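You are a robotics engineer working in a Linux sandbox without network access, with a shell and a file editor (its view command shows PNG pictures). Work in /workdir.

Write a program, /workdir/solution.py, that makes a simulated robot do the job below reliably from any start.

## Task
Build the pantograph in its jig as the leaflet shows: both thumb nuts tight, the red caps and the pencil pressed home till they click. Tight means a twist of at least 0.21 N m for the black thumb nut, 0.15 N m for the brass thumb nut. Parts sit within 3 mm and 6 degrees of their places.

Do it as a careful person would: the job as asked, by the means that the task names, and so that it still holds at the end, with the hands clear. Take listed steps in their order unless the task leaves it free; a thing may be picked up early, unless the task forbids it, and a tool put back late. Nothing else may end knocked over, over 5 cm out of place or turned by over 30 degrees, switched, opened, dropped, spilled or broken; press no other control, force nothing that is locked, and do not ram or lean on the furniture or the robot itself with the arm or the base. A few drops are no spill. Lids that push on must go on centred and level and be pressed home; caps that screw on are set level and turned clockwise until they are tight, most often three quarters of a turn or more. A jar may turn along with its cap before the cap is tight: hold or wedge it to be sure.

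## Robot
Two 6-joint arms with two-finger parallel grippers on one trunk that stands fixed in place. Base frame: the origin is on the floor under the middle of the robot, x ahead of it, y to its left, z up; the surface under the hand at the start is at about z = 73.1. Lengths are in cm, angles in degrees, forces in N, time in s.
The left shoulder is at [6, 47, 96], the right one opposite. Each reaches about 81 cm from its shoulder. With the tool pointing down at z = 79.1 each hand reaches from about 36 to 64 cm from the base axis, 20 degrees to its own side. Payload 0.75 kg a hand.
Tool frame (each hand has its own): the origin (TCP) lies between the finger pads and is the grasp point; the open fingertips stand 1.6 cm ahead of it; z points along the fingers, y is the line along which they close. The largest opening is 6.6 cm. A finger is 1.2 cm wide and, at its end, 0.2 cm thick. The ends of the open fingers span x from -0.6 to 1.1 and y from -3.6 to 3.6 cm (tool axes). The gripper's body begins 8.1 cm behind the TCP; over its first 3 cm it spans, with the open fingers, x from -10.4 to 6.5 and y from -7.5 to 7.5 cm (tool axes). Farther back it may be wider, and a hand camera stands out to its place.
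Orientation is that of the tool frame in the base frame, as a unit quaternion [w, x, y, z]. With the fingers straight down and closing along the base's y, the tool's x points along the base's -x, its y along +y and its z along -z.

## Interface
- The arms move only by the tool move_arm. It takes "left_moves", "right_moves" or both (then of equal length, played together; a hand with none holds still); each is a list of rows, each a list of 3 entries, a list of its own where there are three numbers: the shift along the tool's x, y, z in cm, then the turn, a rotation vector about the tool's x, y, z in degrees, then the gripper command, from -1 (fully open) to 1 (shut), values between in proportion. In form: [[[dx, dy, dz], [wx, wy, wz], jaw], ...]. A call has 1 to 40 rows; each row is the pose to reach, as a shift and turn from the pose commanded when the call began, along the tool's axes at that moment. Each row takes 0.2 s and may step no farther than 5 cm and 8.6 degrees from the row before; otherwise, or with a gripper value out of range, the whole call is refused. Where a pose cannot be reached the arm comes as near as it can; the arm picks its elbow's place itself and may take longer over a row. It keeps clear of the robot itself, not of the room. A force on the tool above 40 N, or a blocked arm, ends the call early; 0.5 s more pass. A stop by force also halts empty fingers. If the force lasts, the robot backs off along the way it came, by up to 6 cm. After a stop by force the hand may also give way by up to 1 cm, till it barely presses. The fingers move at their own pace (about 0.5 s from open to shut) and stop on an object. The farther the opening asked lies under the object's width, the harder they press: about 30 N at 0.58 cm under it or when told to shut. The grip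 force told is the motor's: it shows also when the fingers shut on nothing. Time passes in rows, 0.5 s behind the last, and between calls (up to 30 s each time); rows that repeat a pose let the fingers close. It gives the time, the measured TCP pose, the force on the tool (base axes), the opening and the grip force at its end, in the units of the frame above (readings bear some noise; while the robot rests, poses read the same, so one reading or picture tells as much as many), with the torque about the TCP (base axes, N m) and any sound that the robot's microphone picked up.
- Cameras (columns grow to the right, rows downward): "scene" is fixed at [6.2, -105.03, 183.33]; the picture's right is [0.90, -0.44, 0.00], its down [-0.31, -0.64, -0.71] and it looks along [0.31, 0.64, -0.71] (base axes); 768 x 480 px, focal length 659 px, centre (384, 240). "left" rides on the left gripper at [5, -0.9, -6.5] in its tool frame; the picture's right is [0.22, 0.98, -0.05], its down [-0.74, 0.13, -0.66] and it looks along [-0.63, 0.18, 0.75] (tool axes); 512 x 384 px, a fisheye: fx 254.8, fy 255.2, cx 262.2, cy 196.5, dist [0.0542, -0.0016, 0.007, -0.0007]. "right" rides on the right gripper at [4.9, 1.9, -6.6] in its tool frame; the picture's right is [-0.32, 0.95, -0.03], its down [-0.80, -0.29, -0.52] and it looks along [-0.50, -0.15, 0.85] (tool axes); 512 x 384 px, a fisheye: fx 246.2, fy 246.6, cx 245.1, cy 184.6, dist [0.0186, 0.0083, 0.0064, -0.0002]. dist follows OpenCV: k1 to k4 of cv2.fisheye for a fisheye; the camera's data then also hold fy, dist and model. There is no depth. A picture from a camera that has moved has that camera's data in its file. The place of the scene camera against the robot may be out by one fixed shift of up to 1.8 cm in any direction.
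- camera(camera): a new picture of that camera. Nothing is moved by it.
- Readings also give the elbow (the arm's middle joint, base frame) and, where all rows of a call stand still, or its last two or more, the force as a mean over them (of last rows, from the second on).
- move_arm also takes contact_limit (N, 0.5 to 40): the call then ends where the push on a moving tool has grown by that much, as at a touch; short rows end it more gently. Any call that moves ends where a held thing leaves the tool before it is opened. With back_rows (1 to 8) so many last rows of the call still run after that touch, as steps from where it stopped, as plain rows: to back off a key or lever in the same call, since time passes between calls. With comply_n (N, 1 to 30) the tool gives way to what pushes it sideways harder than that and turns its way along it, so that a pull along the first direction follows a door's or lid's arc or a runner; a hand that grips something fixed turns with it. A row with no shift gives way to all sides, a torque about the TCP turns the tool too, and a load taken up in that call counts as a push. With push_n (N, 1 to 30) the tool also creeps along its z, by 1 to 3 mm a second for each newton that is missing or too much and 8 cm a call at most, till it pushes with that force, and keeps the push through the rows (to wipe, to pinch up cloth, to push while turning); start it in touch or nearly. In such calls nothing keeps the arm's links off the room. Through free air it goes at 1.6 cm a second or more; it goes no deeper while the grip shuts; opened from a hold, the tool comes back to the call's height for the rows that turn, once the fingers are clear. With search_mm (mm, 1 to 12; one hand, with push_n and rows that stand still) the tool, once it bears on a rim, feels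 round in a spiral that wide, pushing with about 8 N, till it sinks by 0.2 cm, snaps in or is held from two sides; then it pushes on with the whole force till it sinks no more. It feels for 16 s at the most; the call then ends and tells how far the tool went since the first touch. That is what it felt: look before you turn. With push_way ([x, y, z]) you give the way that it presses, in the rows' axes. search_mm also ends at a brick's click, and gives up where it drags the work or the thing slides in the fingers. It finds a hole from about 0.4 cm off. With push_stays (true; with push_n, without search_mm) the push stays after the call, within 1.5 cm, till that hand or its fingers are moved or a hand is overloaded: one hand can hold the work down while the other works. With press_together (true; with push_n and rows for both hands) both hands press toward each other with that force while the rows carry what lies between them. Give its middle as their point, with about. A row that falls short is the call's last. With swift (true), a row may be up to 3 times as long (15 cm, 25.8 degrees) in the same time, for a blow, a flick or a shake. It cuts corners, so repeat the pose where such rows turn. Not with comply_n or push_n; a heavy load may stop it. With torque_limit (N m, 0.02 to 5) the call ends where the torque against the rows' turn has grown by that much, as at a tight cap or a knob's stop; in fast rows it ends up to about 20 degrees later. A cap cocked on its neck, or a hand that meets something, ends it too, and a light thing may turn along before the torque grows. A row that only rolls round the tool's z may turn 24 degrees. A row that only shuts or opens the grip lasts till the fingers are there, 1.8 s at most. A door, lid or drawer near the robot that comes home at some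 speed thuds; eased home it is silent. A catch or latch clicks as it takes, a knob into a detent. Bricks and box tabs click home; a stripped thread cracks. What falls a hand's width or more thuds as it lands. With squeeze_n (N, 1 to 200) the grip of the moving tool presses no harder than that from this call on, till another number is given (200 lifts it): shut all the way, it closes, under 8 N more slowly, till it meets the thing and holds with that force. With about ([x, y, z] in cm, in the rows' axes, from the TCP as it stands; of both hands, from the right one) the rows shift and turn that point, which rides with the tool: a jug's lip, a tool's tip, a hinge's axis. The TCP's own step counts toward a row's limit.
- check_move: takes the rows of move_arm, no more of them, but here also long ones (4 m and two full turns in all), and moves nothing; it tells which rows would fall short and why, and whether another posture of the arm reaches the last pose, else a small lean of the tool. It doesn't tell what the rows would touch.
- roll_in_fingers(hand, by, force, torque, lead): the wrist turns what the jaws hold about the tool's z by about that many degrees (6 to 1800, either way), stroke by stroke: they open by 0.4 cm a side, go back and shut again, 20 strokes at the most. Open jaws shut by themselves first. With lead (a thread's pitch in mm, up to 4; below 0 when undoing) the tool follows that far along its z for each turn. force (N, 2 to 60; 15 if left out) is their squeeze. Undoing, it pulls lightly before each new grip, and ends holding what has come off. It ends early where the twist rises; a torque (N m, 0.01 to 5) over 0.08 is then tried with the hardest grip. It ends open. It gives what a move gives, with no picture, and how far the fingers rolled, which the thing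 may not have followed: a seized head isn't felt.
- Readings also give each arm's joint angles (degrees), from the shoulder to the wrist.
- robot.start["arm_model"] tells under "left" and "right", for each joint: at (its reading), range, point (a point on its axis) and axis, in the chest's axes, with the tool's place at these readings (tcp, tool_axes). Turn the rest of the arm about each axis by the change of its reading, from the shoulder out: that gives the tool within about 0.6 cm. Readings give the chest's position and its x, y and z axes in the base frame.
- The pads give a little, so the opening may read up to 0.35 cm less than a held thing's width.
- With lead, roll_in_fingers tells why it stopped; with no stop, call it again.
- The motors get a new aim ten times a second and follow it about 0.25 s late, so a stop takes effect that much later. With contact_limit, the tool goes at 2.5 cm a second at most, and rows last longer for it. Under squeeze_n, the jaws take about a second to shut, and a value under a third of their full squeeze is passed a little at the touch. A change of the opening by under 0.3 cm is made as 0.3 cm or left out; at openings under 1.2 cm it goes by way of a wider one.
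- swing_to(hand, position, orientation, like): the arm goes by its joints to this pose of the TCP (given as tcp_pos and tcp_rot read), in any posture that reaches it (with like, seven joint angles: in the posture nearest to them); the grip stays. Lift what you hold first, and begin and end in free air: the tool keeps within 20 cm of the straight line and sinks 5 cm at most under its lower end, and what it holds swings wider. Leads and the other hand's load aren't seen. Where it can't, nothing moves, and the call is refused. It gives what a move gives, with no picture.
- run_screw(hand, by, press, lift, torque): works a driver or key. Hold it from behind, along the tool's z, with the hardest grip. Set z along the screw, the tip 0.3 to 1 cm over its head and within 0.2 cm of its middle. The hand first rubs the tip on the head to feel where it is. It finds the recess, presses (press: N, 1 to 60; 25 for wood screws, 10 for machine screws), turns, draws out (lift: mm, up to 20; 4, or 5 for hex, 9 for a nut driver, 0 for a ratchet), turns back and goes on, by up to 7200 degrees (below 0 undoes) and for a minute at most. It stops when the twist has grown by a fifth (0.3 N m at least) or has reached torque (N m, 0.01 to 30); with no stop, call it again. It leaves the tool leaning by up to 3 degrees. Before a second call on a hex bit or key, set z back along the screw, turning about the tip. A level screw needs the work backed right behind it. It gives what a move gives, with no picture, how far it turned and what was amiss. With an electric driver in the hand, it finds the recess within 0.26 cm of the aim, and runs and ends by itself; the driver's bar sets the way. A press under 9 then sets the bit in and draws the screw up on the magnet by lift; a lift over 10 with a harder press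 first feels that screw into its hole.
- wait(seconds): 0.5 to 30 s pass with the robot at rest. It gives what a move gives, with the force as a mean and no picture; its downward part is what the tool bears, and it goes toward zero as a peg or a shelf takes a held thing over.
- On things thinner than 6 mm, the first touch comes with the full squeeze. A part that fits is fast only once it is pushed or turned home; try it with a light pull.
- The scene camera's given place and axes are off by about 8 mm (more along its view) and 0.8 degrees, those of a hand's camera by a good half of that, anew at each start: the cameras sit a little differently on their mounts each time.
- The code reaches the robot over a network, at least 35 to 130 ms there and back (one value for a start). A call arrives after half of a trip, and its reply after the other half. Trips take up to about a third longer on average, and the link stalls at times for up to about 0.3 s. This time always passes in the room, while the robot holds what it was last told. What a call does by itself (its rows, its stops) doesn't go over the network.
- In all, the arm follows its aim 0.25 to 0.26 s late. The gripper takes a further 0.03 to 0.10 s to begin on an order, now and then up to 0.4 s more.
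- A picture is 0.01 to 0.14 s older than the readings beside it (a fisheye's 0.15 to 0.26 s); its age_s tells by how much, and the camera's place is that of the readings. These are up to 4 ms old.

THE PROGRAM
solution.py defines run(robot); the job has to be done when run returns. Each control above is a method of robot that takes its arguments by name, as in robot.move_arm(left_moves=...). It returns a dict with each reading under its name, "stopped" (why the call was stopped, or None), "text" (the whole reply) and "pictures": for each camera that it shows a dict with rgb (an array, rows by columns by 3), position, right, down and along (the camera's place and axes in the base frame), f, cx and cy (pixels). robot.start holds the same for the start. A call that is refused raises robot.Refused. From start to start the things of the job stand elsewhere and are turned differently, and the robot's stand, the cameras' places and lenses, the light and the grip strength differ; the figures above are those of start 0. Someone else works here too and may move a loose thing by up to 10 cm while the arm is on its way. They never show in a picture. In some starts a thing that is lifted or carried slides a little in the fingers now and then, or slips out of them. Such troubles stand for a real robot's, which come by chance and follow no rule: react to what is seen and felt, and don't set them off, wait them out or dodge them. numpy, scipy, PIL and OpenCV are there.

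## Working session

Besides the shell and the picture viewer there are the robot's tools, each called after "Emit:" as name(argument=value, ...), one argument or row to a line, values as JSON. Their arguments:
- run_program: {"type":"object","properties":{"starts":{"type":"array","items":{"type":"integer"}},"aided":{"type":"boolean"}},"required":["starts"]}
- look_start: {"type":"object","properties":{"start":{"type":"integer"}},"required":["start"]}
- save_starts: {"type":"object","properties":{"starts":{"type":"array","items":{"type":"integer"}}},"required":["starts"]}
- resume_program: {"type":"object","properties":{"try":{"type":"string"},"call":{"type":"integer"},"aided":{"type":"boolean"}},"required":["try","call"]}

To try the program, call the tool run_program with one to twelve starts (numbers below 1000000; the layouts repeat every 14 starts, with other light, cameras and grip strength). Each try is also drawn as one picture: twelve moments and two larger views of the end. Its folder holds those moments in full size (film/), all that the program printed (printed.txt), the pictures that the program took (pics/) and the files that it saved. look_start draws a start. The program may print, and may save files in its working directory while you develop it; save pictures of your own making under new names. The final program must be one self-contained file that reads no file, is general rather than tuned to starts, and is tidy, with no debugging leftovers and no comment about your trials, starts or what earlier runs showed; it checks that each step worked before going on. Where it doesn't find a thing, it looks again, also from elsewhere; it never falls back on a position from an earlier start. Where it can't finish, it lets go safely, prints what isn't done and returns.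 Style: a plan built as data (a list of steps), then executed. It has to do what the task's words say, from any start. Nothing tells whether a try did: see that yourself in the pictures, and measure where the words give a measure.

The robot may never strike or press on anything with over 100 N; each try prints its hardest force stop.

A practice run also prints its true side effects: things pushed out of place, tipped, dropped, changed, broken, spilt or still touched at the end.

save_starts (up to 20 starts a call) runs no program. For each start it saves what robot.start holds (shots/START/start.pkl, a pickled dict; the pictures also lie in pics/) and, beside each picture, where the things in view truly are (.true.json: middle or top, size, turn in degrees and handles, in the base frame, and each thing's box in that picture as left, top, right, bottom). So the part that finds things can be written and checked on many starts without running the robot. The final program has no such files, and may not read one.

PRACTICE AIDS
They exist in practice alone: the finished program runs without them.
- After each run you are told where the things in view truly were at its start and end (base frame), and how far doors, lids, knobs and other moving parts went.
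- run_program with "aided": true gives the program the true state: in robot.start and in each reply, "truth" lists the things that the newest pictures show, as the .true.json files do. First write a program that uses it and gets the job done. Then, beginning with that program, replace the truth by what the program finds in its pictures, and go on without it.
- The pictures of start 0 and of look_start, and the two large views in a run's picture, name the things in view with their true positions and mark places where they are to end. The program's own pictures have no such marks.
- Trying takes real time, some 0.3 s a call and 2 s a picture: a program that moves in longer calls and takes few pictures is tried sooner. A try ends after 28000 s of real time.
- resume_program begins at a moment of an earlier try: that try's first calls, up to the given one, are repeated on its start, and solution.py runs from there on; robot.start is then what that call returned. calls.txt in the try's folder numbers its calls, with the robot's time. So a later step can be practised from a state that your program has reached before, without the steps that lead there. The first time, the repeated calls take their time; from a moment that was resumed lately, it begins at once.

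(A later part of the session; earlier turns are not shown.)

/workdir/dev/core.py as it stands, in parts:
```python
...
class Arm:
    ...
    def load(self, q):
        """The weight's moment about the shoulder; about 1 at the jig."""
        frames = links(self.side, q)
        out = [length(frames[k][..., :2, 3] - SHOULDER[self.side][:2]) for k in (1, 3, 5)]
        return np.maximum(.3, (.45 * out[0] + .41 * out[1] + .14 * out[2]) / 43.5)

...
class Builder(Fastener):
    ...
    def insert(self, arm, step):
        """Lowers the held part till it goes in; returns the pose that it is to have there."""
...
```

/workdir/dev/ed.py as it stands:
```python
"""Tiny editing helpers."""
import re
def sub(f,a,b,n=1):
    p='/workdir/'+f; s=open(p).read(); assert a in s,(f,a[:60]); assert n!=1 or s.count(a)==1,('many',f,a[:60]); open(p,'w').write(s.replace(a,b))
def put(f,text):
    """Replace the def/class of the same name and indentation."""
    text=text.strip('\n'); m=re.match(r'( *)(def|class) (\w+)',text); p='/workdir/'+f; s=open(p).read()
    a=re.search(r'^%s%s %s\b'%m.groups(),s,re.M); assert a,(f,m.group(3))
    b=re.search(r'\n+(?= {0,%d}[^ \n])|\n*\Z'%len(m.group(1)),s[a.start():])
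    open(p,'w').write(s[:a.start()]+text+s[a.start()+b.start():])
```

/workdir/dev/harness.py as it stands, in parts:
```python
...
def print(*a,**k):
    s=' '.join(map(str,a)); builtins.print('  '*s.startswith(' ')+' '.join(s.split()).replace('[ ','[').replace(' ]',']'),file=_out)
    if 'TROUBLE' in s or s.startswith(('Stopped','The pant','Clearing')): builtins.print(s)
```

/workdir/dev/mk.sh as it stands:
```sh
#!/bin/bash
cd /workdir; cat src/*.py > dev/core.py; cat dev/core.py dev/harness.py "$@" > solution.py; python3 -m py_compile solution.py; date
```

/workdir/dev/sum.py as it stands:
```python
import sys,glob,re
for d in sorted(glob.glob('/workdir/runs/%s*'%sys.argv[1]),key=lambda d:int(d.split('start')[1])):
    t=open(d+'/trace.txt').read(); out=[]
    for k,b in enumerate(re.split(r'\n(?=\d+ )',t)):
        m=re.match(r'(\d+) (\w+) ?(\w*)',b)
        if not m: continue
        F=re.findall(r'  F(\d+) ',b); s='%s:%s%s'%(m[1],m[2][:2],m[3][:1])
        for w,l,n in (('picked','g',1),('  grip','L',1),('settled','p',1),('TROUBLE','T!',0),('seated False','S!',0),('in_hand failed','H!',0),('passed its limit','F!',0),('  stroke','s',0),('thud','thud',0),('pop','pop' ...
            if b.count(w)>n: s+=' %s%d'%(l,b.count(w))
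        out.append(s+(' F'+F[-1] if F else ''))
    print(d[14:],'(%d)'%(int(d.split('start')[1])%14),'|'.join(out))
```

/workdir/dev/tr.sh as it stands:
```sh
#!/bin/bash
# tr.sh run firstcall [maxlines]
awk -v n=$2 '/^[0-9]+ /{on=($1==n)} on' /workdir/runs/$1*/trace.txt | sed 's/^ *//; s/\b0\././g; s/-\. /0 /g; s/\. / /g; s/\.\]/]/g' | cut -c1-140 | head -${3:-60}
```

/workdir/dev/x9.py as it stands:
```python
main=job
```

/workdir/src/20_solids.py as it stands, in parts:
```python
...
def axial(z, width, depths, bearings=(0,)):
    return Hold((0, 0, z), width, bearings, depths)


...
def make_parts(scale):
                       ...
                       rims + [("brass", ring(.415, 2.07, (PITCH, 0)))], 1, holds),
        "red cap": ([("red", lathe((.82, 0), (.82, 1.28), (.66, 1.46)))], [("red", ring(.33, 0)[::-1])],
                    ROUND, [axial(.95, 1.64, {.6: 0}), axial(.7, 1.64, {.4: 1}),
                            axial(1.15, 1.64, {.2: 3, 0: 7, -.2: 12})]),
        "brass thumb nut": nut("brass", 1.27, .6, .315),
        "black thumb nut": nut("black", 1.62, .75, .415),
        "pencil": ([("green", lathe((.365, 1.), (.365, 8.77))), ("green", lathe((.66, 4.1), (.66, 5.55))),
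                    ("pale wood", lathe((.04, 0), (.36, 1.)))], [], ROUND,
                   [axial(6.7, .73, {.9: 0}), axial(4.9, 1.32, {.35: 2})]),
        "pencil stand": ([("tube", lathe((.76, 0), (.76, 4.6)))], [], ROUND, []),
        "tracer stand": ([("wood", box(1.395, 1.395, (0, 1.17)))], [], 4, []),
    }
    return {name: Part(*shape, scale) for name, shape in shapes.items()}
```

```bash
cd /workdir && python3 - <<'E'
import sys; sys.path.insert(0,'dev')
from ed import *
sub('src/20_solids.py','axial(6.7, .73','axial(7., .73')
E
dev/mk.sh dev/x9.py
```

```text
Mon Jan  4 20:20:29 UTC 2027
```

Emit:
run_program(
  starts=[42,43,45,46,48,49,50,51,52,53,54,55],
)

```text
start 42: the program ran to its end; ended at 1824 s after 904 calls; force stops 0; side effects: none; picture: runs/039_start42/film.png
truly, at the start (base frame, cm): anchor block middle [55.3, -42.8, 75.3], turned 87.0 degrees; tracer pin middle [47.1, -54.4, 75.6], turned -104.0 degrees; pivot pin middle [37.7, -37.4, 75.6], turned 173.0 degrees; pivot pin middle [39.0, -45.3, 75.6], turned -62.0 degrees; pivot pin middle [35.4, -49.3, 75.6], turned -35.0 degrees; anchor bar middle [60.8, 34.8, 74.9], turned -32.0 degrees; pencil bar middle [59.5, 30.5, 75.7], turned 147.0 degrees; short bar middle [51.1, 27.9, 74.9], turned 152.0 degrees; short bar middle [49.9, 23.8, 74.9], turned 147.0 degrees; black thumb nut middle [53.8, -49.4, 74.6], turned 120.0 degrees; brass thumb nut middle [47.5, -46.0, 74.6], turned 23.0 degrees; pivot cap middle [45.5, -39.5, 74.5], turned -75.0 degrees; pivot cap middle [43.8, -47.6, 74.5], turned -125.0 degrees; pivot cap middle [41.0, -54.3, 74.5], turned -140.0 degrees; green pencil middle [53.9, -56.1, 78.8], turned 166.0 degrees; parts board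 middle [46.6, -47.7, 75.8], turned -104.0 degrees
truly, at the end (base frame, cm): anchor block middle [44.5, 7.1, 75.6], turned 93.0 degrees; tracer pin middle [45.4, -11.5, 75.9], turned -91.0 degrees; pivot pin middle [56.8, -20.2, 76.0], turned 3.0 degrees; anchor bar middle [55.9, -1.7, 75.9], turned -37.0 degrees; pencil bar middle [56.8, -20.2, 77.3], turned -137.0 degrees; short bar middle [50.6, -6.6, 76.5], turned 43.0 degrees; short bar middle [51.1, -15.9, 75.9], turned -37.0 degrees; black thumb nut middle [44.5, 7.1, 77.0], turned 157.0 degrees; brass thumb nut middle [45.4, -11.5, 77.7], turned -137.0 degrees; pivot cap middle [67.4, -10.3, 77.6], turned 97.0 degrees; pivot cap middle [56.0, -1.7, 77.6], turned 49.0 degrees; pivot cap middle [56.8, -20.2, 77.6], turned -97.0 degrees; green pencil middle [46.2, -30.0, 78.7], turned -161.0 degrees; parts board middle [46.6, -47.7, 75.8], turned -104.0 degrees
The pantograph is built.

start 43: the program ran to its end; ended at 1468 s after 743 calls; force stops 0; side effects: none; picture: runs/039_start43/film.png
truly, at the start (base frame, cm): anchor block middle [46.1, -28.7, 74.2], turned 151.0 degrees; tracer pin middle [48.4, -41.8, 74.5], turned 29.0 degrees; pivot pin middle [34.2, -36.0, 74.6], turned 84.0 degrees; pivot pin middle [35.1, -41.1, 74.6], turned 103.0 degrees; pivot pin middle [37.5, -46.1, 74.6], turned -9.0 degrees; anchor bar middle [64.6, 43.0, 73.7], turned 163.0 degrees; pencil bar middle [63.4, 38.4, 74.5], turned 163.0 degrees; short bar middle [55.2, 36.4, 73.7], turned -10.0 degrees; short bar middle [53.9, 31.3, 73.7], turned 159.0 degrees; black thumb nut middle [50.0, -35.9, 73.5], turned -115.0 degrees; brass thumb nut middle [45.3, -38.4, 73.5], turned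 -116.0 degrees; pivot cap middle [35.2, -32.9, 73.4], turned 64.0 degrees; pivot cap middle [40.7, -40.7, 73.4], turned 116.0 degrees; pivot cap middle [44.3, -45.0, 73.4], turned -172.0 degrees; green pencil middle [54.3, -38.2, 77.6], turned -149.0 degrees; parts board middle [43.3, -37.4, 74.7], turned -59.0 degrees
truly, at the end (base frame, cm): anchor block middle [46.4, 16.5, 74.5], turned -91.0 degrees; tracer pin middle [45.9, -2.1, 75.4], turned -120.0 degrees; anchor bar middle [57.1, 6.9, 74.8], turned -42.0 degrees; pencil bar middle [56.7, -11.6, 76.2], turned -141.0 degrees; short bar middle [51.5, 2.4, 75.8], turned -141.0 degrees; short bar middle [51.3, -6.8, 75.1], turned 139.0 degrees; black thumb nut middle [49.9, -35.9, 73.5], turned -115.0 degrees; brass thumb nut middle [45.8, -2.1, 77.7], turned 177.0 degrees; pivot cap middle [67.8, -2.6, 76.5], turned 133.0 degrees; pivot cap middle [57.2, 7.0, 76.5], turned 46.0 degrees; pivot cap middle [56.6, -11.6, 76.5], turned -140.0 degrees; green pencil middle [54.3, -38.2, 77.6], turned -148.0 degrees; parts board middle [43.2, -37.4, 74.7], turned -59.0 degrees
   TROUBLE ['apex'] the red cap does not sit as it should
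   TROUBLE ['apex'] the red cap does not sit as it should
   TROUBLE ['tracer'] the brass thumb nut does not sit as it should
   TROUBLE ['tracer'] the brass thumb nut does not sit as it should
   TROUBLE ['tracer'] the brass thumb nut does not sit as it should
   TROUBLE ['tracer'] the brass thumb nut does not sit as it should
   TROUBLE ['tracer'] the brass thumb nut does not sit as it should
   TROUBLE ['tracer'] the brass thumb nut does not sit as it should
Stopped: the brass thumb nut does not sit as it should

start 45: the program ran to its end; ended at 1648 s after 756 calls; force stops 0; side effects: none; picture: runs/039_start45/film.png
truly, at the start (base frame, cm): anchor block middle [53.5, -21.3, 74.4], turned 110.0 degrees; tracer pin middle [61.3, -33.5, 74.7], turned 145.0 degrees; pivot pin middle [43.3, -35.2, 74.7], turned 137.0 degrees; pivot pin middle [51.7, -37.6, 74.7], turned -95.0 degrees; pivot pin middle [55.9, -39.9, 74.7], turned -127.0 degrees; anchor bar middle [61.6, 46.6, 74.1], turned 6.0 degrees; pencil bar middle [62.1, 40.4, 74.8], turned 180.0 degrees; short bar middle [56.0, 36.5, 74.1], turned 4.0 degrees; short bar middle [57.2, 31.2, 74.1], turned -176.0 degrees; black thumb nut middle [59.7, -25.9, 73.7], turned 78.0 degrees; brass thumb nut middle [57.8, -31.6, 73.7], turned -150.0 degrees; pivot cap middle [49.8, -32.0, 73.6], turned -59.0 degrees; pivot cap middle [52.5, -33.9, 73.6], turned -84.0 degrees; pivot cap middle [56.6, -37.3, 73.6], turned -84.0 degrees; green pencil middle [65.1, -28.3, 77.6], turned -125.0 degrees; parts board middle [55.3, -31.7, 74.8], turned -35.0 degrees
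truly, at the end (base frame, cm): anchor block middle [44.6, 21.1, 74.7], turned 95.0 degrees; tracer pin middle [46.1, 3.9, 75.0], turned -176.0 degrees; anchor bar middle [55.5, 13.5, 74.9], turned -35.0 degrees; pencil bar middle [57.2, -3.7, 76.2], turned -135.0 degrees; short bar middle [50.9, 8.8, 75.5], turned -135.0 degrees; short bar middle [51.7, 0.2, 74.9], turned 146.0 degrees; black thumb nut middle [44.6, 21.1, 76.0], turned 35.0 degrees; brass thumb nut middle [46.1, 3.9, 76.5], turned 83.0 degrees; pivot cap middle [66.6, 5.9, 76.5], turned 117.0 degrees; pivot cap middle [55.5, 13.5, 76.5], turned -28.0 degrees; pivot cap middle [57.2, -3.7, 76.5], turned -49.0 degrees; green pencil middle [47.8, -13.2, 77.5], turned -83.0 degrees; parts board middle [55.2, -31.5, 74.8], turned -35.0 degrees; parts board middle [63.4, 39.9, 73.1], turned -82.0 degrees
The pantograph is built.

start 46: the program ran to its end; ended at 1610 s after 744 calls; force stops 0; side effects: none; picture: runs/039_start46/film.png
truly, at the start (base frame, cm): anchor block middle [70.5, -39.8, 75.1], turned -89.0 degrees; tracer pin middle [60.6, -51.8, 75.4], turned 77.0 degrees; pivot pin middle [52.8, -38.1, 75.4], turned -18.0 degrees; pivot pin middle [51.5, -41.0, 75.4], turned -149.0 degrees; pivot pin middle [51.2, -45.8, 75.4], turned 131.0 degrees; anchor bar middle [52.6, 37.8, 74.8], turned 2.0 degrees; pencil bar middle [53.8, 33.3, 75.5], turned 178.0 degrees; short bar middle [47.8, 26.1, 74.8], turned 175.0 degrees; short bar middle [47.9, 21.5, 74.8], turned 6.0 degrees; black thumb nut middle [65.5, -49.3, 74.4], turned 107.0 degrees; brass thumb nut middle [60.8, -43.9, 74.4], turned -83.0 degrees; pivot cap middle [58.2, -37.6, 74.4], turned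 49.0 degrees; pivot cap middle [54.8, -44.0, 74.4], turned 138.0 degrees; pivot cap middle [54.9, -50.9, 74.4], turned 40.0 degrees; green pencil middle [66.9, -53.8, 78.4], turned 163.0 degrees; parts board middle [60.4, -45.4, 75.6], turned -107.0 degrees
truly, at the end (base frame, cm): anchor block middle [44.5, 8.9, 75.4], turned -85.0 degrees; tracer pin middle [46.4, -8.7, 75.7], turned 93.0 degrees; pivot pin middle [57.9, -16.4, 75.7], turned 161.0 degrees; anchor bar middle [55.9, 1.2, 75.7], turned -34.0 degrees; pencil bar middle [57.8, -16.4, 77.0], turned -134.0 degrees; short bar middle [51.2, -3.8, 76.3], turned 46.0 degrees; short bar middle [52.1, -12.6, 75.7], turned 146.0 degrees; brass thumb nut middle [46.4, -8.7, 77.4], turned 7.0 degrees; pivot cap middle [67.3, -6.5, 77.3], turned -6.0 degrees; pivot cap middle [55.9, 1.2, 77.3], turned -178.0 degrees; pivot cap middle [57.9, -16.4, 77.3], turned 82.0 degrees; green pencil middle [48.3, -26.3, 78.4], turned -154.0 degrees; parts board middle [60.4, -45.3, 75.6], turned -107.0 degrees; parts board middle [54.2, 29.8, 73.8], turned -81.0 degrees
   TROUBLE ['tracer'] the fingers missed the brass thumb nut
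The pantograph is built.

start 48: the program ran to its end; ended at 1785 s after 841 calls; force stops 0; side effects: none; picture: runs/039_start48/film.png
truly, at the start (base frame, cm): anchor block middle [61.2, -28.2, 74.5], turned 138.0 degrees; tracer pin middle [60.3, -40.1, 74.8], turned -66.0 degrees; pivot pin middle [43.7, -32.0, 74.8], turned 98.0 degrees; pivot pin middle [46.3, -38.7, 74.8], turned -134.0 degrees; pivot pin middle [49.0, -41.3, 74.8], turned 143.0 degrees; anchor bar middle [52.8, 40.9, 74.0], turned 165.0 degrees; pencil bar middle [51.9, 35.5, 74.8], turned 166.0 degrees; short bar middle [44.6, 32.2, 74.0], turned 179.0 degrees; short bar middle [43.1, 27.1, 74.0], turned 176.0 degrees; black thumb nut middle [65.5, -33.5, 73.8], turned 69.0 degrees; brass thumb nut middle [58.6, -33.7, 73.8], turned -96.0 degrees; pivot cap middle [49.0, -29.7, 73.7], turned 141.0 degrees; pivot cap middle [50.2, -36.5, 73.7], turned -127.0 degrees; pivot cap middle [55.1, -43.4, 73.7], turned 96.0 degrees; green pencil middle [66.7, -37.6, 77.9], turned -159.0 degrees; parts board middle [56.1, -35.0, 75.0], turned -69.0 degrees
truly, at the end (base frame, cm): anchor block middle [46.1, 14.7, 74.8], turned -92.0 degrees; tracer pin middle [45.4, -3.6, 75.1], turned -3.0 degrees; anchor bar middle [56.6, 5.1, 75.1], turned -42.0 degrees; pencil bar middle [56.0, -13.1, 76.5], turned -142.0 degrees; short bar middle [51.0, 0.8, 75.7], turned 38.0 degrees; short bar middle [50.6, -8.3, 75.1], turned -42.0 degrees; black thumb nut middle [46.1, 14.7, 76.2], turned -113.0 degrees; brass thumb nut middle [45.4, -3.6, 76.8], turned -4.0 degrees; pivot cap middle [67.2, -4.4, 76.8], turned 49.0 degrees; pivot cap middle [56.6, 5.1, 76.8],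 turned -162.0 degrees; pivot cap middle [56.0, -13.1, 76.8], turned 119.0 degrees; green pencil middle [44.8, -21.9, 77.8], turned -117.0 degrees; parts board middle [51.9, 33.0, 73.0], turned -102.0 degrees; parts board middle [56.3, -35.1, 75.0], turned -69.0 degrees
The pantograph is built.

start 49: the program ran to its end; ended at 1492 s after 673 calls; force stops 0; side effects: none; picture: runs/039_start49/film.png
truly, at the start (base frame, cm): anchor block middle [65.0, -32.8, 75.0], turned -22.0 degrees; tracer pin middle [62.5, -47.2, 75.2], turned -77.0 degrees; pivot pin middle [47.6, -38.6, 75.3], turned 178.0 degrees; pivot pin middle [51.6, -46.3, 75.3], turned 76.0 degrees; pivot pin middle [53.3, -50.6, 75.3], turned -142.0 degrees; anchor bar middle [40.1, 34.7, 74.4], turned 177.0 degrees; pencil bar middle [40.2, 30.9, 75.2], turned 177.0 degrees; short bar middle [32.4, 25.5, 74.4], turned 0.0 degrees; short bar middle [32.9, 20.6, 74.4], turned -8.0 degrees; black thumb nut middle [68.0, -41.7, 74.2], turned 131.0 degrees; brass thumb nut middle [60.2, -40.9, 74.2], turned -113.0 degrees; pivot cap middle [53.1, -37.3, 74.2], turned 94.0 degrees; pivot cap middle [53.2, -41.9, 74.2], turned 13.0 degrees; pivot cap middle [56.1, -48.9, 74.2], turned 153.0 degrees; green pencil middle [69.1, -45.7, 78.3], turned -167.0 degrees; parts board middle [59.1, -41.6, 75.4], turned -77.0 degrees
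truly, at the end (base frame, cm): anchor block middle [43.2, 9.7, 75.3], turned 93.0 degrees; tracer pin middle [44.2, -8.2, 75.6], turned 0.0 degrees; pivot pin middle [55.3, -16.5, 75.6], turned -108.0 degrees; anchor bar middle [54.3, 1.4, 75.5], turned -37.0 degrees; pencil bar middle [55.2, -16.5, 76.9], turned -137.0 degrees; short bar middle [49.2, -3.4, 76.1], turned -137.0 degrees; short bar middle [49.7, -12.4, 75.5], turned 143.0 degrees; black thumb nut middle [43.2, 9.7, 76.6], turned 112.0 degrees; brass thumb nut middle [44.2, -8.2, 77.2], turned 50.0 degrees; pivot cap middle [65.4, -7.0, 77.2], turned 26.0 degrees; pivot cap middle [54.3, 1.3, 77.2], turned 51.0 degrees; pivot cap middle [55.3, -16.5, 77.2], turned -172.0 degrees; green pencil middle [45.0, -26.0, 78.2], turned -135.0 degrees; parts board middle [40.4, 27.7, 73.5], turned -94.0 degrees; parts board middle [59.1, -41.7, 75.4], turned -77.0 degrees
The pantograph is built.

start 50: the program ran to its end; ended at 1658 s after 750 calls; force stops 0; side effects: none; picture: runs/039_start50/film.png
truly, at the start (base frame, cm): anchor block middle [67.6, -36.5, 74.8], turned -82.0 degrees; tracer pin middle [60.6, -45.4, 75.0], turned -106.0 degrees; pivot pin middle [53.0, -33.8, 75.1], turned -115.0 degrees; pivot pin middle [50.9, -39.1, 75.1], turned 3.0 degrees; pivot pin middle [52.5, -41.8, 75.1], turned -105.0 degrees; anchor bar middle [51.4, 40.8, 74.4], turned -175.0 degrees; pencil bar middle [52.5, 36.1, 75.1], turned -171.0 degrees; short bar middle [46.5, 29.6, 74.4], turned -3.0 degrees; short bar middle [47.5, 24.7, 74.4], turned -174.0 degrees; black thumb nut middle [67.0, -43.2, 74.1], turned -151.0 degrees; brass thumb nut middle [60.5, -39.8, 74.1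], turned -21.0 degrees; pivot cap middle [58.0, -34.5, 74.0], turned 38.0 degrees; pivot cap middle [57.0, -37.3, 74.0], turned 61.0 degrees; pivot cap middle [55.9, -45.6, 74.0], turned 136.0 degrees; green pencil middle [66.6, -47.1, 77.9], turned 164.0 degrees; parts board middle [60.3, -39.3, 75.2], turned -106.0 degrees
truly, at the end (base frame, cm): anchor block middle [46.5, 13.9, 75.1], turned -91.0 degrees; tracer pin middle [46.1, -2.9, 75.3], turned -92.0 degrees; anchor bar middle [56.3, 5.3, 75.3], turned -41.0 degrees; pencil bar middle [55.9, -11.4, 76.6], turned -141.0 degrees; short bar middle [51.2, 1.1, 75.9], turned -141.0 degrees; short bar middle [51.1, -7.2, 75.3], turned -41.0 degrees; black thumb nut middle [46.5, 13.9, 76.3], turned 73.0 degrees; brass thumb nut middle [46.1, -2.9, 76.9], turned -18.0 degrees; pivot cap middle [66.1, -3.3, 76.9], turned 160.0 degrees; pivot cap middle [56.3, 5.3, 76.9], turned -166.0 degrees; pivot cap middle [55.9, -11.5, 76.9], turned -165.0 degrees; green pencil middle [45.8, -19.6, 77.8], turned -174.0 degrees; parts board middle [53.4, 33.8, 73.4], turned -81.0 degrees; parts board middle [60.3, -39.1, 75.2], turned -105.0 degrees
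   TROUBLE ['apex', 'pencil'] the pencil bar slipped from the fingers
The pantograph is built.

start 51: the program ran to its end; ended at 1068 s after 526 calls; force stops 4, the hardest at 45 N; side effects: none; picture: runs/039_start51/film.png
truly, at the start (base frame, cm): anchor block middle [46.3, -32.0, 74.1], turned 160.0 degrees; tracer pin middle [36.3, -39.4, 74.4], turned -125.0 degrees; pivot pin middle [35.4, -23.0, 74.4], turned 37.0 degrees; pivot pin middle [31.0, -30.4, 74.4], turned -125.0 degrees; pivot pin middle [27.6, -33.5, 74.4], turned -100.0 degrees; anchor bar middle [49.7, 36.3, 74.0], turned 164.0 degrees; pencil bar middle [49.8, 30.6, 74.6], turned 163.0 degrees; short bar middle [41.2, 28.6, 74.0], turned -10.0 degrees; short bar middle [41.2, 23.9, 74.0], turned 161.0 degrees; black thumb nut middle [42.4, -38.1, 73.5], turned -73.0 degrees; brass thumb nut middle [40.2, -32.9, 73.5], turned -109.0 degrees; pivot cap middle [38.5, -26.0, 73.4], turned 167.0 degrees; pivot cap middle [34.3, -31.9, 73.4], turned -137.0 degrees; pivot cap middle [30.9, -36.6, 73.4], turned -78.0 degrees; green pencil middle [41.2, -42.9, 77.1], turned 145.0 degrees; parts board middle [38.0, -33.8, 74.5], turned -125.0 degrees
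truly, at the end (base frame, cm): anchor block middle [44.1, 8.6, 74.4], turned -84.0 degrees; tracer pin middle [45.6, -7.4, 74.7], turned -85.0 degrees; pivot pin middle [54.3, 1.5, 74.7], turned -175.0 degrees; anchor bar middle [54.3, 1.4, 74.6], turned -35.0 degrees; pencil bar middle [55.8, -14.6, 75.8], turned -135.0 degrees; short bar middle [50.0, -2.9, 75.2], turned -134.0 degrees; short bar middle [50.7, -11.0, 74.6], turned -34.0 degrees; black thumb nut middle [42.3, -38.1, 73.5], turned -73.0 degrees; brass thumb nut middle [40.1, -32.9, 73.5], turned -110.0 degrees; pivot cap middle [64.6, -5.7, 76.1], turned -85.0 degrees; pivot cap middle [54.3, 1.5, 76.1], turned -28.0 degrees; pivot cap middle [55.9, -14.5, 76.3], turned -83.0 degrees; green pencil middle [41.1, -42.8, 77.1], turned 144.0 degrees; parts board middle [37.9, -33.8, 74.5], turned -126.0 degrees; parts board middle [48.8, 29.4, 73.0], turned -103.0 degrees
   TROUBLE ['right'] the red cap does not sit as it should
   TROUBLE ['right'] the red cap does not sit as it should
   TROUBLE ['right'] the red cap does not sit as it should
   TROUBLE ['right'] the red cap does not sit as it should
   TROUBLE ['right'] the red cap does not sit as it should
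   TROUBLE ['right'] the red cap does not sit as it should
Stopped: the red cap does not sit as it should

start 52: the program ran to its end; ended at 1492 s after 716 calls; force stops 1, the hardest at 40 N; side effects: none; picture: runs/039_start52/film.png
truly, at the start (base frame, cm): anchor block middle [72.1, -30.3, 74.6], turned -92.0 degrees; tracer pin middle [69.1, -42.8, 74.9], turned 103.0 degrees; pivot pin middle [53.7, -33.5, 75.0], turned 35.0 degrees; pivot pin middle [55.8, -37.7, 75.0], turned -71.0 degrees; pivot pin middle [58.4, -44.2, 75.0], turned -104.0 degrees; anchor bar middle [53.8, 41.6, 74.2], turned 18.0 degrees; pencil bar middle [55.0, 36.5, 75.0], turned -163.0 degrees; short bar middle [49.7, 29.5, 74.2], turned 13.0 degrees; short bar middle [51.4, 24.8, 74.2], turned 19.0 degrees; black thumb nut middle [74.9, -36.0, 73.9], turned -179.0 degrees; brass thumb nut middle [66.8, -36.1, 73.9], turned 70.0 degrees; pivot cap middle [60.2, -34.3, 73.8], turned 16.0 degrees; pivot cap middle [60.9, -39.7, 73.8], turned 72.0 degrees; pivot cap middle [64.4, -45.1, 73.8], turned -125.0 degrees; green pencil middle [75.7, -40.8, 78.1], turned -164.0 degrees
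truly, at the end (base frame, cm): anchor block middle [44.5, 12.2, 75.0], turned -86.0 degrees; tracer pin middle [46.1, -6.2, 75.3], turned -178.0 degrees; anchor bar middle [56.3, 3.9, 75.2], turned -35.0 degrees; pencil bar middle [57.9, -14.6, 76.6], turned -135.0 degrees; short bar middle [51.2, -1.1, 75.9], turned -135.0 degrees; short bar middle [52.0, -10.3, 75.2], turned 145.0 degrees; black thumb nut middle [44.5, 12.2, 76.3], turned -138.0 degrees; brass thumb nut middle [46.1, -6.2, 77.0], turned 39.0 degrees; pivot cap middle [68.1, -4.3, 77.0], turned 101.0 degrees; pivot cap middle [56.3, 3.9, 77.0], turned 41.0 degrees; pivot cap middle [57.9, -14.5, 77.0], turned -62.0 degrees; green pencil middle [47.7, -24.8, 78.0], turned -79.0 degrees; parts board middle [56.2, 34.3, 73.2], turned -73.0 degrees
   TROUBLE ['apex'] the red cap does not sit as it should
The pantograph is built.

start 53: the program ran to its end; ended at 1678 s after 770 calls; force stops 0; side effects: none; picture: runs/039_start53/film.png
truly, at the start (base frame, cm): anchor block middle [52.0, -32.8, 74.5], turned -82.0 degrees; tracer pin middle [49.0, -42.7, 74.8], turned 95.0 degrees; pivot pin middle [37.2, -33.4, 74.8], turned 135.0 degrees; pivot pin middle [39.7, -38.0, 74.8], turned -46.0 degrees; pivot pin middle [39.6, -43.3, 74.8], turned 36.0 degrees; anchor bar middle [71.9, 31.9, 74.3], turned 178.0 degrees; pencil bar middle [70.8, 28.1, 75.0], turned 178.0 degrees; short bar middle [65.7, 23.2, 74.3], turned -8.0 degrees; short bar middle [64.5, 18.9, 74.3], turned -15.0 degrees; black thumb nut middle [54.9, -38.8, 73.8], turned -80.0 degrees; brass thumb nut middle [48.3, -38.5, 73.8], turned 26.0 degrees; pivot cap middle [41.4, -33.6, 73.8], turned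 -92.0 degrees; pivot cap middle [43.3, -39.3, 73.8], turned 64.0 degrees; pivot cap middle [43.1, -44.1, 73.8], turned -60.0 degrees; green pencil middle [55.3, -42.1, 77.7], turned -175.0 degrees; parts board middle [46.5, -37.0, 75.0], turned -85.0 degrees
truly, at the end (base frame, cm): anchor block middle [47.7, 11.6, 74.8], turned -96.0 degrees; tracer pin middle [46.0, -5.2, 75.1], turned 170.0 degrees; anchor bar middle [56.8, 2.3, 75.1], turned -46.0 degrees; pencil bar middle [55.1, -14.6, 76.3], turned -146.0 degrees; short bar middle [51.5, -1.4, 75.6], turned -145.0 degrees; short bar middle [50.6, -10.0, 75.1], turned -46.0 degrees; black thumb nut middle [47.7, 11.6, 76.1], turned -9.0 degrees; brass thumb nut middle [46.0, -5.2, 76.7], turned 65.0 degrees; pivot cap middle [66.0, -7.1, 76.6], turned -9.0 degrees; pivot cap middle [56.9, 2.2, 76.6], turned 4.0 degrees; pivot cap middle [55.1, -14.6, 76.6], turned -41.0 degrees; green pencil middle [44.3, -22.0, 77.6], turned -176.0 degrees; parts board middle [46.5, -36.9, 75.0], turned -85.0 degrees
   TROUBLE ['anchor'] the black thumb nut is not where it was
   TROUBLE ['pencil'] the pencil does not sit as it should
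The pantograph is built.

start 54: the program ran to its end; ended at 1671 s after 785 calls; force stops 0; side effects: none; picture: runs/039_start54/film.png
truly, at the start (base frame, cm): anchor block middle [65.8, -32.2, 75.4], turned 66.0 degrees; tracer pin middle [60.3, -45.6, 75.7], turned 85.0 degrees; pivot pin middle [49.3, -32.9, 75.7], turned -114.0 degrees; pivot pin middle [50.6, -40.4, 75.7], turned -156.0 degrees; pivot pin middle [47.4, -42.7, 75.7], turned 139.0 degrees; anchor bar middle [45.3, 41.6, 74.9], turned 8.0 degrees; pencil bar middle [46.3, 37.3, 75.7], turned -170.0 degrees; short bar middle [39.1, 30.2, 74.9], turned -163.0 degrees; short bar middle [39.4, 25.1, 74.9], turned 27.0 degrees; black thumb nut middle [64.7, -41.3, 74.6], turned 76.0 degrees; brass thumb nut middle [59.2, -37.5, 74.6], turned 119.0 degrees; pivot cap middle [55.3, -35.2, 74.6], turned -74.0 degrees; pivot cap middle [56.1, -39.0, 74.6], turned -39.0 degrees; pivot cap middle [53.9, -43.5, 74.6], turned 49.0 degrees; green pencil middle [68.7, -46.5, 78.8], turned 33.0 degrees; parts board middle [58.8, -39.0, 75.9], turned -95.0 degrees
truly, at the end (base frame, cm): anchor block middle [42.0, 12.6, 75.7], turned 96.0 degrees; tracer pin middle [44.0, -6.0, 76.0], turned -175.0 degrees; anchor bar middle [54.1, 4.6, 76.0], turned -34.0 degrees; pencil bar middle [56.0, -14.1, 77.4], turned -134.0 degrees; short bar middle [49.1, -0.7, 76.6], turned 47.0 degrees; short bar middle [50.1, -10.0, 76.0], turned 146.0 degrees; black thumb nut middle [42.0, 12.6, 77.1], turned 117.0 degrees; brass thumb nut middle [44.0, -6.0, 77.8], turned 1.0 degrees; pivot cap middle [66.1, -3.6, 77.7], turned 57.0 degrees; pivot cap middle [54.1, 4.5, 77.7], turned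 -80.0 degrees; pivot cap middle [56.1, -14.1, 77.7], turned 46.0 degrees; green pencil middle [45.9, -24.5, 78.8], turned 87.0 degrees; parts board middle [46.1, 34.0, 73.9], turned -85.0 degrees; parts board middle [58.5, -38.9, 75.9], turned -96.0 degrees
   TROUBLE ['apex', 'pencil'] the pencil bar slipped from the fingers
The pantograph is built.

start 55: the program ran to its end; ended at 1521 s after 694 calls; force stops 0; side effects: none; picture: runs/039_start55/film.png
truly, at the start (base frame, cm): anchor block middle [63.1, -37.7, 74.9], turned -148.0 degrees; tracer pin middle [58.3, -48.6, 75.1], turned -92.0 degrees; pivot pin middle [48.8, -38.3, 75.2], turned 164.0 degrees; pivot pin middle [45.8, -41.1, 75.2], turned -68.0 degrees; pivot pin middle [46.9, -46.2, 75.2], turned 179.0 degrees; anchor bar middle [51.2, 38.3, 74.3], turned 178.0 degrees; pencil bar middle [50.7, 32.4, 75.0], turned 176.0 degrees; short bar middle [44.7, 28.5, 74.3], turned 171.0 degrees; short bar middle [45.0, 23.1, 74.3], turned -19.0 degrees; black thumb nut middle [65.2, -44.7, 74.1], turned 96.0 degrees; brass thumb nut middle [56.3, -42.1, 74.1], turned -13.0 degrees; pivot cap middle [51.6, -36.3, 74.1], turned 85.0 degrees; pivot cap middle [51.3, -39.9, 74.1], turned -7.0 degrees; pivot cap middle [51.0, -45.5, 74.1], turned 120.0 degrees; green pencil middle [65.1, -48.8, 78.2], turned 178.0 degrees; parts board middle [56.5, -42.3, 75.3], turned -92.0 degrees
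truly, at the end (base frame, cm): anchor block middle [46.2, 12.7, 75.2], turned -94.0 degrees; tracer pin middle [44.9, -5.2, 75.5], turned -5.0 degrees; anchor bar middle [56.3, 3.0, 75.4], turned -44.0 degrees; pencil bar middle [54.8, -14.8, 76.8], turned -144.0 degrees; short bar middle [50.5, -1.0, 76.0], turned 36.0 degrees; short bar middle [49.9, -10.0, 75.4], turned -44.0 degrees; black thumb nut middle [46.2, 12.7, 76.5], turned -135.0 degrees; brass thumb nut middle [44.9, -5.2, 77.1], turned 105.0 degrees; pivot cap middle [66.2, -6.7, 77.1], turned -138.0 degrees; pivot cap middle [56.2, 3.0, 77.1], turned 118.0 degrees; pivot cap middle [54.9, -14.9, 77.1], turned 148.0 degrees; green pencil middle [43.4, -22.9, 78.1], turned -146.0 degrees; parts board middle [56.4, -42.3, 75.3], turned -92.0 degrees; parts board middle [51.5, 30.8, 73.4], turned -91.0 degrees
The pantograph is built.
```

```bash
cd /workdir; python3 dev/sum.py 039
```

```text
039_start42 (0) 76:anb L5 p3|120:trp|139:pip|158:pip|180:pip|200:anb|228:shb g2|261:shb g2|295:peb g2 p2|336:rec L5 p17 F29|474:rec F26|514:rec F14|547:brt s9|733:blt s7|859:pe g2 F5|902:en
039_start43 (1) 76:anb g2 L5 p3|136:trp|157:pip L2 p2|194:pip|218:pip|239:anb g2|281:shb p2|315:shb g2 p3|367:peb g2|408:rec L2 p8 T!2 F10|531:rec p2 F14|569:rec p4 F10|612:brt T!6 s4
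039_start45 (3) 77:anb g2|109:trp|131:pip g2|163:pip g2|199:pip|220:anb|240:shb|264:shb|285:peb g2 p2|324:rec g2 L2 p2 F32|384:rec g2 p3 F10|441:rec p3 F5|476:brt s8|590:blt g2 s6|690:pe g2 L2 p2 F5|754:en
039_start46 (4) 75:anb|99:trp|119:pip|144:pip|166:pip|188:anb|216:shb g2|254:shb g2 p2|293:peb g2|333:rec p3 F14|379:rec L2 p6 F18|453:rec p2 F14|491:brt T!1 s7|599:blt s6|688:pe g2 F22|742:en
039_start48 (6) 76:anb g2 L5 p3|135:trp|157:pip|180:pip|202:pip|222:anb g2|255:shb|282:shb g2|319:peb g2 p2|364:rec L2 p5 F10|418:rec F14|454:rec F22|488:brt p2 s9|636:blt s8|785:pe g2 F18|839:en
039_start49 (7) 76:anb L3 p2|109:trp|128:pip|147:pip|169:pip|188:anb|214:shb|239:shb g2|273:peb g2|309:rec F14|343:rec F18|380:rec F10|410:brt s7|502:blt s7|620:pe g2 F5|671:en
039_start50 (8) 76:anb g2 L3 p3|127:trp|147:pip|168:pip|190:pip|212:anb|235:shb|260:shb g2|296:peb g3 T!1 slip1|351:rec p2 F10|385:rec F14|420:rec F10|450:brt s6|542:blt s7|689:pe g2 F22|748:en
039_start51 (9) 74:anb|96:trp|114:pip|133:pip|156:pip|178:anb p2|206:shb g2|245:shb g2|282:peb g2|315:rec F5|343:rec F22|377:rec T!6 F!4 F26
039_start52 (10) 77:anb|96:trp|115:pip L2 p2|146:pip|168:pip|188:anb|207:shb g2|244:shb g2|283:peb g2|316:rec T!1 F!1 F14|367:rec F14|407:rec F10|441:brt s6|523:blt s7|667:pe g2 F5|714:en
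039_start53 (11) 77:anb g2 L6 p4|141:trp|162:pip|182:pip|203:pip|221:anb g2 p2|271:shb|297:shb g2|333:peb g2|367:rec p3 F10|404:rec p3 F10|445:rec F5|474:brt s7|580:blt T!1 s7|709:pe g2 T!1 F14|768:en
039_start54 (12) 75:anb|97:trp L2 p2|124:pip|147:pip|167:pip|186:anb|209:shb|240:shb g2|275:peb g2 T!1 slip1|308:rec F18|343:rec F14|381:rec F14|411:brt s8|593:blt s9|730:pe g2 F14|783:en
039_start55 (13) 74:anb|95:trp|116:pip|135:pip|158:pip|180:anb|206:shb g2|244:shb g2|278:peb g2|316:rec p3 F14|356:rec F5|392:rec F5|420:brt p2 s7|517:blt s7|637:pe g2 F14|692:en
```

```bash
cd /workdir && dev/tr.sh 039_start43 612 30; echo; dev/tr.sh 039_start51 377 48
```

```text
612 brass thumb nut ['tracer']
picked right w 2.55/2.60 m .83 lean 9 [.08 .03 .53] [.09 .03 .49]
grip [-.03 -.03 .01 .55 -.6 -.3] m .74 [48.5 56.9 48.6 -.6 67.4 .1] 0
settled [-.08 -.01 .89] [.1 .6 -] [8  -2]
pecked [-.14 .02 .09] [.1 -.1 ] [14 0 3]
pecked [-.03 .01 .1] [.1 -.8 ] [3 1 4]
tug [.04 .07 -.11]
seated True .75 152 [0 -.05 .11 -.07 -.82 3.15]
[642] move_arm: stopped in row 11 (right hand): the torque grew by the amount asked; the commanded pose is now the measured one []
twists [ .06 .09 .08 .07 .05 .05 .04 .07 .02 .07 .06 .05 .02 .04 .04 .01 -.01 .08 .02 .04 -.01 .02  .03 .02]
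stroke 55 [-.06 .13 1.08] [68.8 25.7 -40.1] .5 [1 1 1] .02
stroke 55 [-.07 -.21 .59] [68.2 27.8 165.1] 1.2 [1 2 6] .06
stroke 55 [-.08 -.07 .8] [67 29.7 164.8] .6 [-11 -14 3] .03
[698] move_arm: stopped in row 5 (right hand): the torque grew by the amount asked; the commanded pose is now the measured one []
twists [ .15 .18 .19 .24 .19 .26 .34]
stroke 55 [-.83 .21 .42] [66.2 32.1 -121.1] .7 [0 1 -1] .34
seated True .78 163 [.05 -.17 1.2 -1.11 -1.23 -.26]
TROUBLE ['tracer'] the brass thumb nut does not sit as it should
seated True .78 245 [.05 -.19 1.22 -1.34 -1.27 -1.05]
TROUBLE ['tracer'] the brass thumb nut does not sit as it should
seated True .85 250 [.06 -.19 1.21 -1.4 -1.54 -.82]
TROUBLE ['tracer'] the brass thumb nut does not sit as it should
seated True .78 237 [.06 -.21 1.21 -1.63 -1.11 .64]
TROUBLE ['tracer'] the brass thumb nut does not sit as it should
seated True .77 240 [.06 -.17 1.2 -1.27 -1.06 1.92]
TROUBLE ['tracer'] the brass thumb nut does not sit as it should
seated True .80 249 [.07 -.2 1.21 -1.5 -1.43 -.39]
TROUBLE ['tracer'] the brass thumb nut does not sit as it should
Stopped: the brass thumb nut does not sit as it should
Not done: brass thumb nut at tracer, black thumb nut at anchor, pencil at pencil

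377 red cap ['right']
picked right w 1.37/1.46 m .72 lean 5 [.1 .05 .31] [.04 .02 .31]
grip [.06 0 -.01 -.55 1.97 .07] m .69 [33 61.5 41.9 .5 73.8 -.3] 0
settled [-.13 .02 .33] [0 2.6 -] [4 1 -1]
pecked [-.04 .02 -.06] [-.1 2.1 .1] [13 0 -]
pecked [-.04 0 -.63] [0 1.8 -.1] [9  ]
seated True .71 82 [-.03 .02 .05 .56 1.72 .03]
touch right [33.2 56.3 53.5 .4 61 -.3] [.04 -.01 .09]
F5 .0 [-.06 -.05 .02] [8 -1 8]
F10 .9 [-.1 0 -.01] [3 0 13]
F14 2.3 [-.18 .02 -.04] [-12  16]
F18 5.0 [-.02 -.02 -.08] [-7 1 18]
F22 5.3 [0 -.03 -.11] [-6 -1 24]
F26 5.3 [.04 -.03 -.13] [9 1 30]
F29 4.8 [-.04 -.02 -.13] [-1  31]
[412] move_arm: stopped in row 3 (right hand): the force on the tool passed its limit at 45 N (the readings are from after the stop); the co
F32 5.4 [ .01 -] [-5  5]
seated True .71 80 [.01 -.01 .17 .41 1.38 .4]
TROUBLE ['right'] the red cap does not sit as it should
seated True .77 141 [.01 0 .06 -1.35 .44 .39]
touch right [33.2 55.8 54.6 .3 59.3 -.2] [.19 -.05 .05]
F5 .0 [ -.09 .03] [-1 1 7]
F10 -.0 [-.12 -.08 -.05] [-4 0 13]
F14 1.8 [.16 -.02 -.05] [5 0 15]
F18 -.6 [-.06 -.06 -.12] [-2 -1 22]
F22 .3 [-.06 -.05 -.13] [9 1 25]
F26 1.2 [-.07 -.04 -.14] [2 -1 27]
[433] move_arm: stopped in row 6 (right hand): the force on the tool passed its limit at 42 N (the readings are from after the stop); the co
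F29 2.3 [.03 -.11 -.03] [-7  5]
[434] move_arm: None ['heard: snap']
seated True .74 80 [-.02 -.02 .16 -1 1.04 -.35]
TROUBLE ['right'] the red cap does not sit as it should
seated True .67 132 [-.04 .01 .04 2.96 -.35 -.53]
touch right [33.2 55.4 55.5 .3 58.7 -.3] [.15 -.02 .06]
F5 .0 [.1 -.02 .03] [6 -1 9]
F10 -1.5 [-.13 0 -.05] [12 -1 18]
F14 .5 [-.04 -.02 -.06] [7  19]
F18 1.0 [-.06 -.04 -.08] [-5 0 24]
F22 2.0 [.01 -.02 -.1] [2 -1 26]
F26 1.8 [.02 -.03 -.12] [10  32]
F29 1.6 [-.05 -.03 -.12] [1 0 35]
seated True .71 81 [-.01 -.02 .16 -.95 1.08 1.51]
TROUBLE ['right'] the red cap does not sit as it should
seated True .77 139 [-.02 .01 .03 1.27 1.91 1.16]
touch right [33.2 55.9 54.3 .4 60 -.1] [.08 .05 .09]
F5 .0 [-.03 -.03 .01] [14 0 10]
F10 .4 [-.12 .02 -.02] [2  13]
F14 2.1 [-.1 .02 -.04] [11 0 18]
```

```bash
cd /workdir && for n in 136 281 315 367; do dev/tr.sh 039_start43 $n 30; done; grep seated runs/039_start43/trace.txt | sed -n 10,18p
```

```text
136 tracer pin ['tracer']
picked right w .48/.59 m .63 lean 14 [.22 -.13 1.86] [.21 -.12 1.87]
grip [-.06 -.03 .1 -.28 1.26 -2.72] m .60 [47.6 60 44.6 2.2 69 -10.4] 5
settled [-.06 -.05 1.04] [.1 3.4 -] [13  -1]
landed [-.35 -.04 -.01] [.1 3.2 -.1] [15 0 5]
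swept [-.1 -.04 -.36] [.1 2 -.2] [-6 0 ]
sunk [-.07 -.03 -.52] [.1 1.6 -.3] [12 0 5]
seated True .61 131 [.03 -.03 .01 .12 -.07 2.01]
281 short bar ['tracer', 'right']
picked left w 1.89/2.02 m .81 lean 34 [.03  .25] [-.07  .21]
grip [.03  -.02 .02 1.31 -.13] m .82 [-52.5 67.4 33.4 8.8 48.6 -14.1] 0
settled [-.14 -.06 .29] [.1 3.2 -] [-8 -1 -2]
pecked [-.01 -.09 .38] [0 2.8 -.1] [1 0 1]
pecked [-.05 -.05 -.1] [-.1 2.5 -.2] [-12 -1 1]
settled [-.07 -.01 .43] [.1 3 .2] [13 1 -1]
pecked [-.2 -.02 -.32] [.1 2.8 ] [-7 1 ]
pecked [.01 -.08 -.44] [ 1.9 -.2] [13  -1]
lower [.14 -.02 1.4] [ 1 -] [11 -1 ]
lower [ -.04 .78] [-.2 .8 .1] [13 -1 -1]
lower [-.06 -.01 .04] [.1 0 -.2] [13 -1 -1]
seated True .80 213 [-.07 .04 .02 .09 -.13 .01]
315 short bar ['tracer', 'left']
picked left w 1.89/2.02 m .89 lean 0 [.07  .1] [ 0 .19]
picked right w 1.89/2.02 m .89 lean 25 [-.15  .37] [-.05 0 .43]
grip [-.01 .01 .01 -.08 .06 -.1] m .73 [48.8 62.4 40.4 -6.8 55.3 13.7] 0
settled [-.14 -.01 .31] [-.2 2.4 ] [10 0 -2]
pecked [.23 .08 .46] [.3 1.4 ] [11  -]
pecked [.26 .09 -.06] [.3 .6 -] [16 1 2]
settled [.01 -.07 .35] [-.1 1.7 .1] [-4 -1 -3]
pecked [.02 -.06 -.02] [0 1.4 .1] [6 -1 -1]
pecked [.13 -.05 -.17] [ .9 ] [12  -1]
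settled [-.04 -.04 .31] [-.1 1.9 .3] [12 1 -1]
pecked [.12 -.07 .25] [-.1 1.3 -.1] [12 0 -2]
pecked [-.29 -.08 -.98] [-.1 1.6 -] [5  -2]
lower [.05 -.09 -.02] [-.3 -.1 -.1] [8 0 -1]
seated True .79 178 [.15 -.03 .01 -.4 -.1 -.12]
367 pencil bar ['apex', 'pencil']
picked left w 1.95/2.02 m .90 lean 5 [.05 0 .11] [-.01 0 .19]
picked right w 1.95/2.02 m .88 lean 10 [-.01  .56] [.02  .44]
grip [.01 .02 -.05 .05 -.08 .02] m .81 [34.9 60.1 40.2 .2 71.9 -2.5] 0
settled [-.04 -.03 .4] [-.1 1.6 -] [3  -1]
pecked [-.13  -.15] [-.1 1.5 -] [9  -1]
pecked [-.14 -.01 -.39] [-.1 1.4 -] [-3  ]
lower [.05 -.15 .67] [0 .6 .3] [8  -1]
lower [-.05 -.15 -.03] [0 .4 .3] [4 0 -1]
seated True .83 344 [.06 -.14 .03 -.15 .06 .39]
  seated True 0.74 92 [0.05 0.08 0.01 -0.12 1.28 -1.41]
  seated True 0.74 80 [0.08 0.01 0.2 -1.56 -1.48 -0.11]
  seated True 0.75 147 [0.21 0.07 0.01 3.39 -11.3 0.91]
  seated True 0.76 89 [0.06 -0. 0.17 0.12 2.2 -1.79]
  seated True 0.75 146 [0.07 -0.01 0.02 -0.26 2.21 2.98]
  seated True 0.77 90 [0.04 0.01 0.07 -0.32 1.56 -3.52]
  seated True 0.74 90 [0.01 0.02 0.03 0.04 1.82 -2.69]
  seated True 0.79 99 [-0.06 0.07 0.07 1.49 1.96 -0.38]
  seated True 0.74 92 [0.03 0.04 0.03 0.62 1.23 1.08]
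```

```bash
cd /workdir && dev/tr.sh 039_start51 377 120 | tail -n +49 | grep -v "^F[0-9]* " ; python3 - <<'E'
import pickle,numpy as np
log=pickle.load(open(f'runs/039_start51/log.pkl','rb'))
for i in (432,433,434):
    n,k,rep=log[i]; print(i,n,len(k.get('right_moves',[])),[l for l in rep['text'].split('\n') if not l.startswith(('left','chest','right_elbow','right_tcp_rot'))])
for i,(n,k,rep) in enumerate(log):
    if isinstance(rep,dict) and 'heard' in rep.get('text',''): print(i,[l for l in rep['text'].split('\n') if 'heard' in l])
E
for n in 156 206 282 315 343; do dev/tr.sh 039_start51 $n 30 | grep -v "^picked\|^grip\|^settled\|^pecked"; done
```

```text
[476] move_arm: stopped in row 5 (right hand): the force on the tool passed its limit at 40 N (the readings are from after the stop); the co
seated True .72 80 [-.03 -.03 .18 -.63 1.79 .67]
TROUBLE ['right'] the red cap does not sit as it should
seated True .73 133 [-.02 -.02 .03 .82 1.66 1.14]
touch right [33.2 55.4 55.3 .3 58.7 -.2] [.19 .01 .13]
seated True .75 80 [-.03 -.07 .18 -.81 1.12 .55]
TROUBLE ['right'] the red cap does not sit as it should
seated True .69 140 [.01 -.03 .07 3.26 -9.22 2.16]
touch right [33.2 56.6 53 .3 61.6 -.2] [.2 -.03 .04]
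[519] move_arm: stopped in row 6 (right hand): the force on the tool passed its limit at 40 N (the readings are from after the stop); the co
seated True .73 80 [.03 -.06 .18 -.76 .78 1.42]
TROUBLE ['right'] the red cap does not sit as it should
Stopped: the red cap does not sit as it should
Not done: red cap at right, brass thumb nut at tracer, black thumb nut at anchor, pencil at pencil
cpu 53 calls 526
432 move_arm 6 ['clock: 903.5', 'right_tcp_pos: [56.1, -14.18, 78.51]', 'right_force: [1.7, 0.4, 27.4]', 'right_ft_torque: [-0.03, -0.04, 0.02]', 'right_grip_width: 0.0', 'right_grasp_force: 0.0', 'right_joint angles: [33.2, 54.8, 0.0, 55.2, 0.0, 59.1, 3.2]', "right joints allow a turn about the tool's z of: [170.0, -170.0]", 'stops so far: 1, the hardest at 45 N']
433 move_arm 6 ['clock: 905.8', 'right_tcp_pos: [56.21, -14.18, 78.62]', 'right_force: [-5.7, -3.3, 4.6]', 'right_ft_torque: [0.08, -0.12, -0.01]', 'right_grip_width: 0.0', 'right_grasp_force: 0.0', 'right_joint angles: [33.2, 54.7, 0.0, 55.3, -0.1, 58.8, 3.2]', "right joints allow a turn about the tool's z of: [170.0, -170.0]", 'stops so far: 2, the hardest at 45 N', 'stopped in row 6 (right hand): the force on the tool passed its limit at 42 N (the readings are from after the stop); the commanded pose is now the measured one']
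434 move_arm 8 ['clock: 908.0', 'right_tcp_pos: [56.27, -14.16, 81.23]', 'right_force: [-2.6, -0.8, -4.9]', 'right_ft_torque: [0.14, -0.1, 0.02]', 'right_grip_width: 0.0', 'right_grasp_force: 0.0', 'right_joint angles: [33.2, 54.4, 0.0, 50.4, -0.1, 66.0, 3.3]', "right joints allow a turn about the tool's z of: [170.0, -170.0]", 'heard: snap', 'stops so far: 2, the hardest at 45 N']
339 ['heard: snap']
372 ['heard: snap']
434 ['heard: snap']
156 pivot pin ['right']
landed [.25 -.03 -.05] [0 -1.5 ] [14  5]
swept [-.07 .03 -.37] [0 -1.1 .1] [20 0 ]
sunk [-.02 -.02 -.52] [ -1.5 .1] [13  4]
seated True .72 93 [-.01 -.01 .08 -.21  -.03]
206 short bar ['tracer', 'right']
lower [-.16 -.01 .15] [-.2 .6 .1] [18 0 -]
seated True .77 213 [-.07 -.07 .04 .12 .03 -.08]
282 pencil bar ['apex', 'pencil']
lower [.04 .02 .19] [ -.8 .3] [13  -1]
seated True .85 258 [.03 .03 .04 .03 .01 .36]
315 red cap ['apex']
seated True .73 87 [-.11 -.05 .04 -.39 1.7 5.25]
touch right [35.4 64.2 48.2 .4 24.3 ] [.22 .05 .17]
[339] move_arm: None ['heard: snap']
F5 .0 [.05 .08 .07] [5 -1 7]
seated True .74 83 [-.07 -.05 .05 -.29 1.4 3.36]
343 red cap ['left']
seated True .70 92 [-.11 -.04 .05 -.02 .3 -5.16]
touch left [-43.3 58.2 52.8 -.9 40.8 .6] [.05 -.01 .19]
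F5 .0 [-.09 -.04 .13] [7  6]
F10 1.4 [-.11 -.02 .07] [11  13]
F14 3.0 [-.13 -.03 .06] [6 1 15]
F18 4.9 [-.09 -.03 .04] [7 0 18]
[372] move_arm: None ['heard: snap']
F22 6.3 [-.03 .01 .01] [12 1 25]
seated True .77 92 [-.11 .01 .07 .34 .64 1.89]
```

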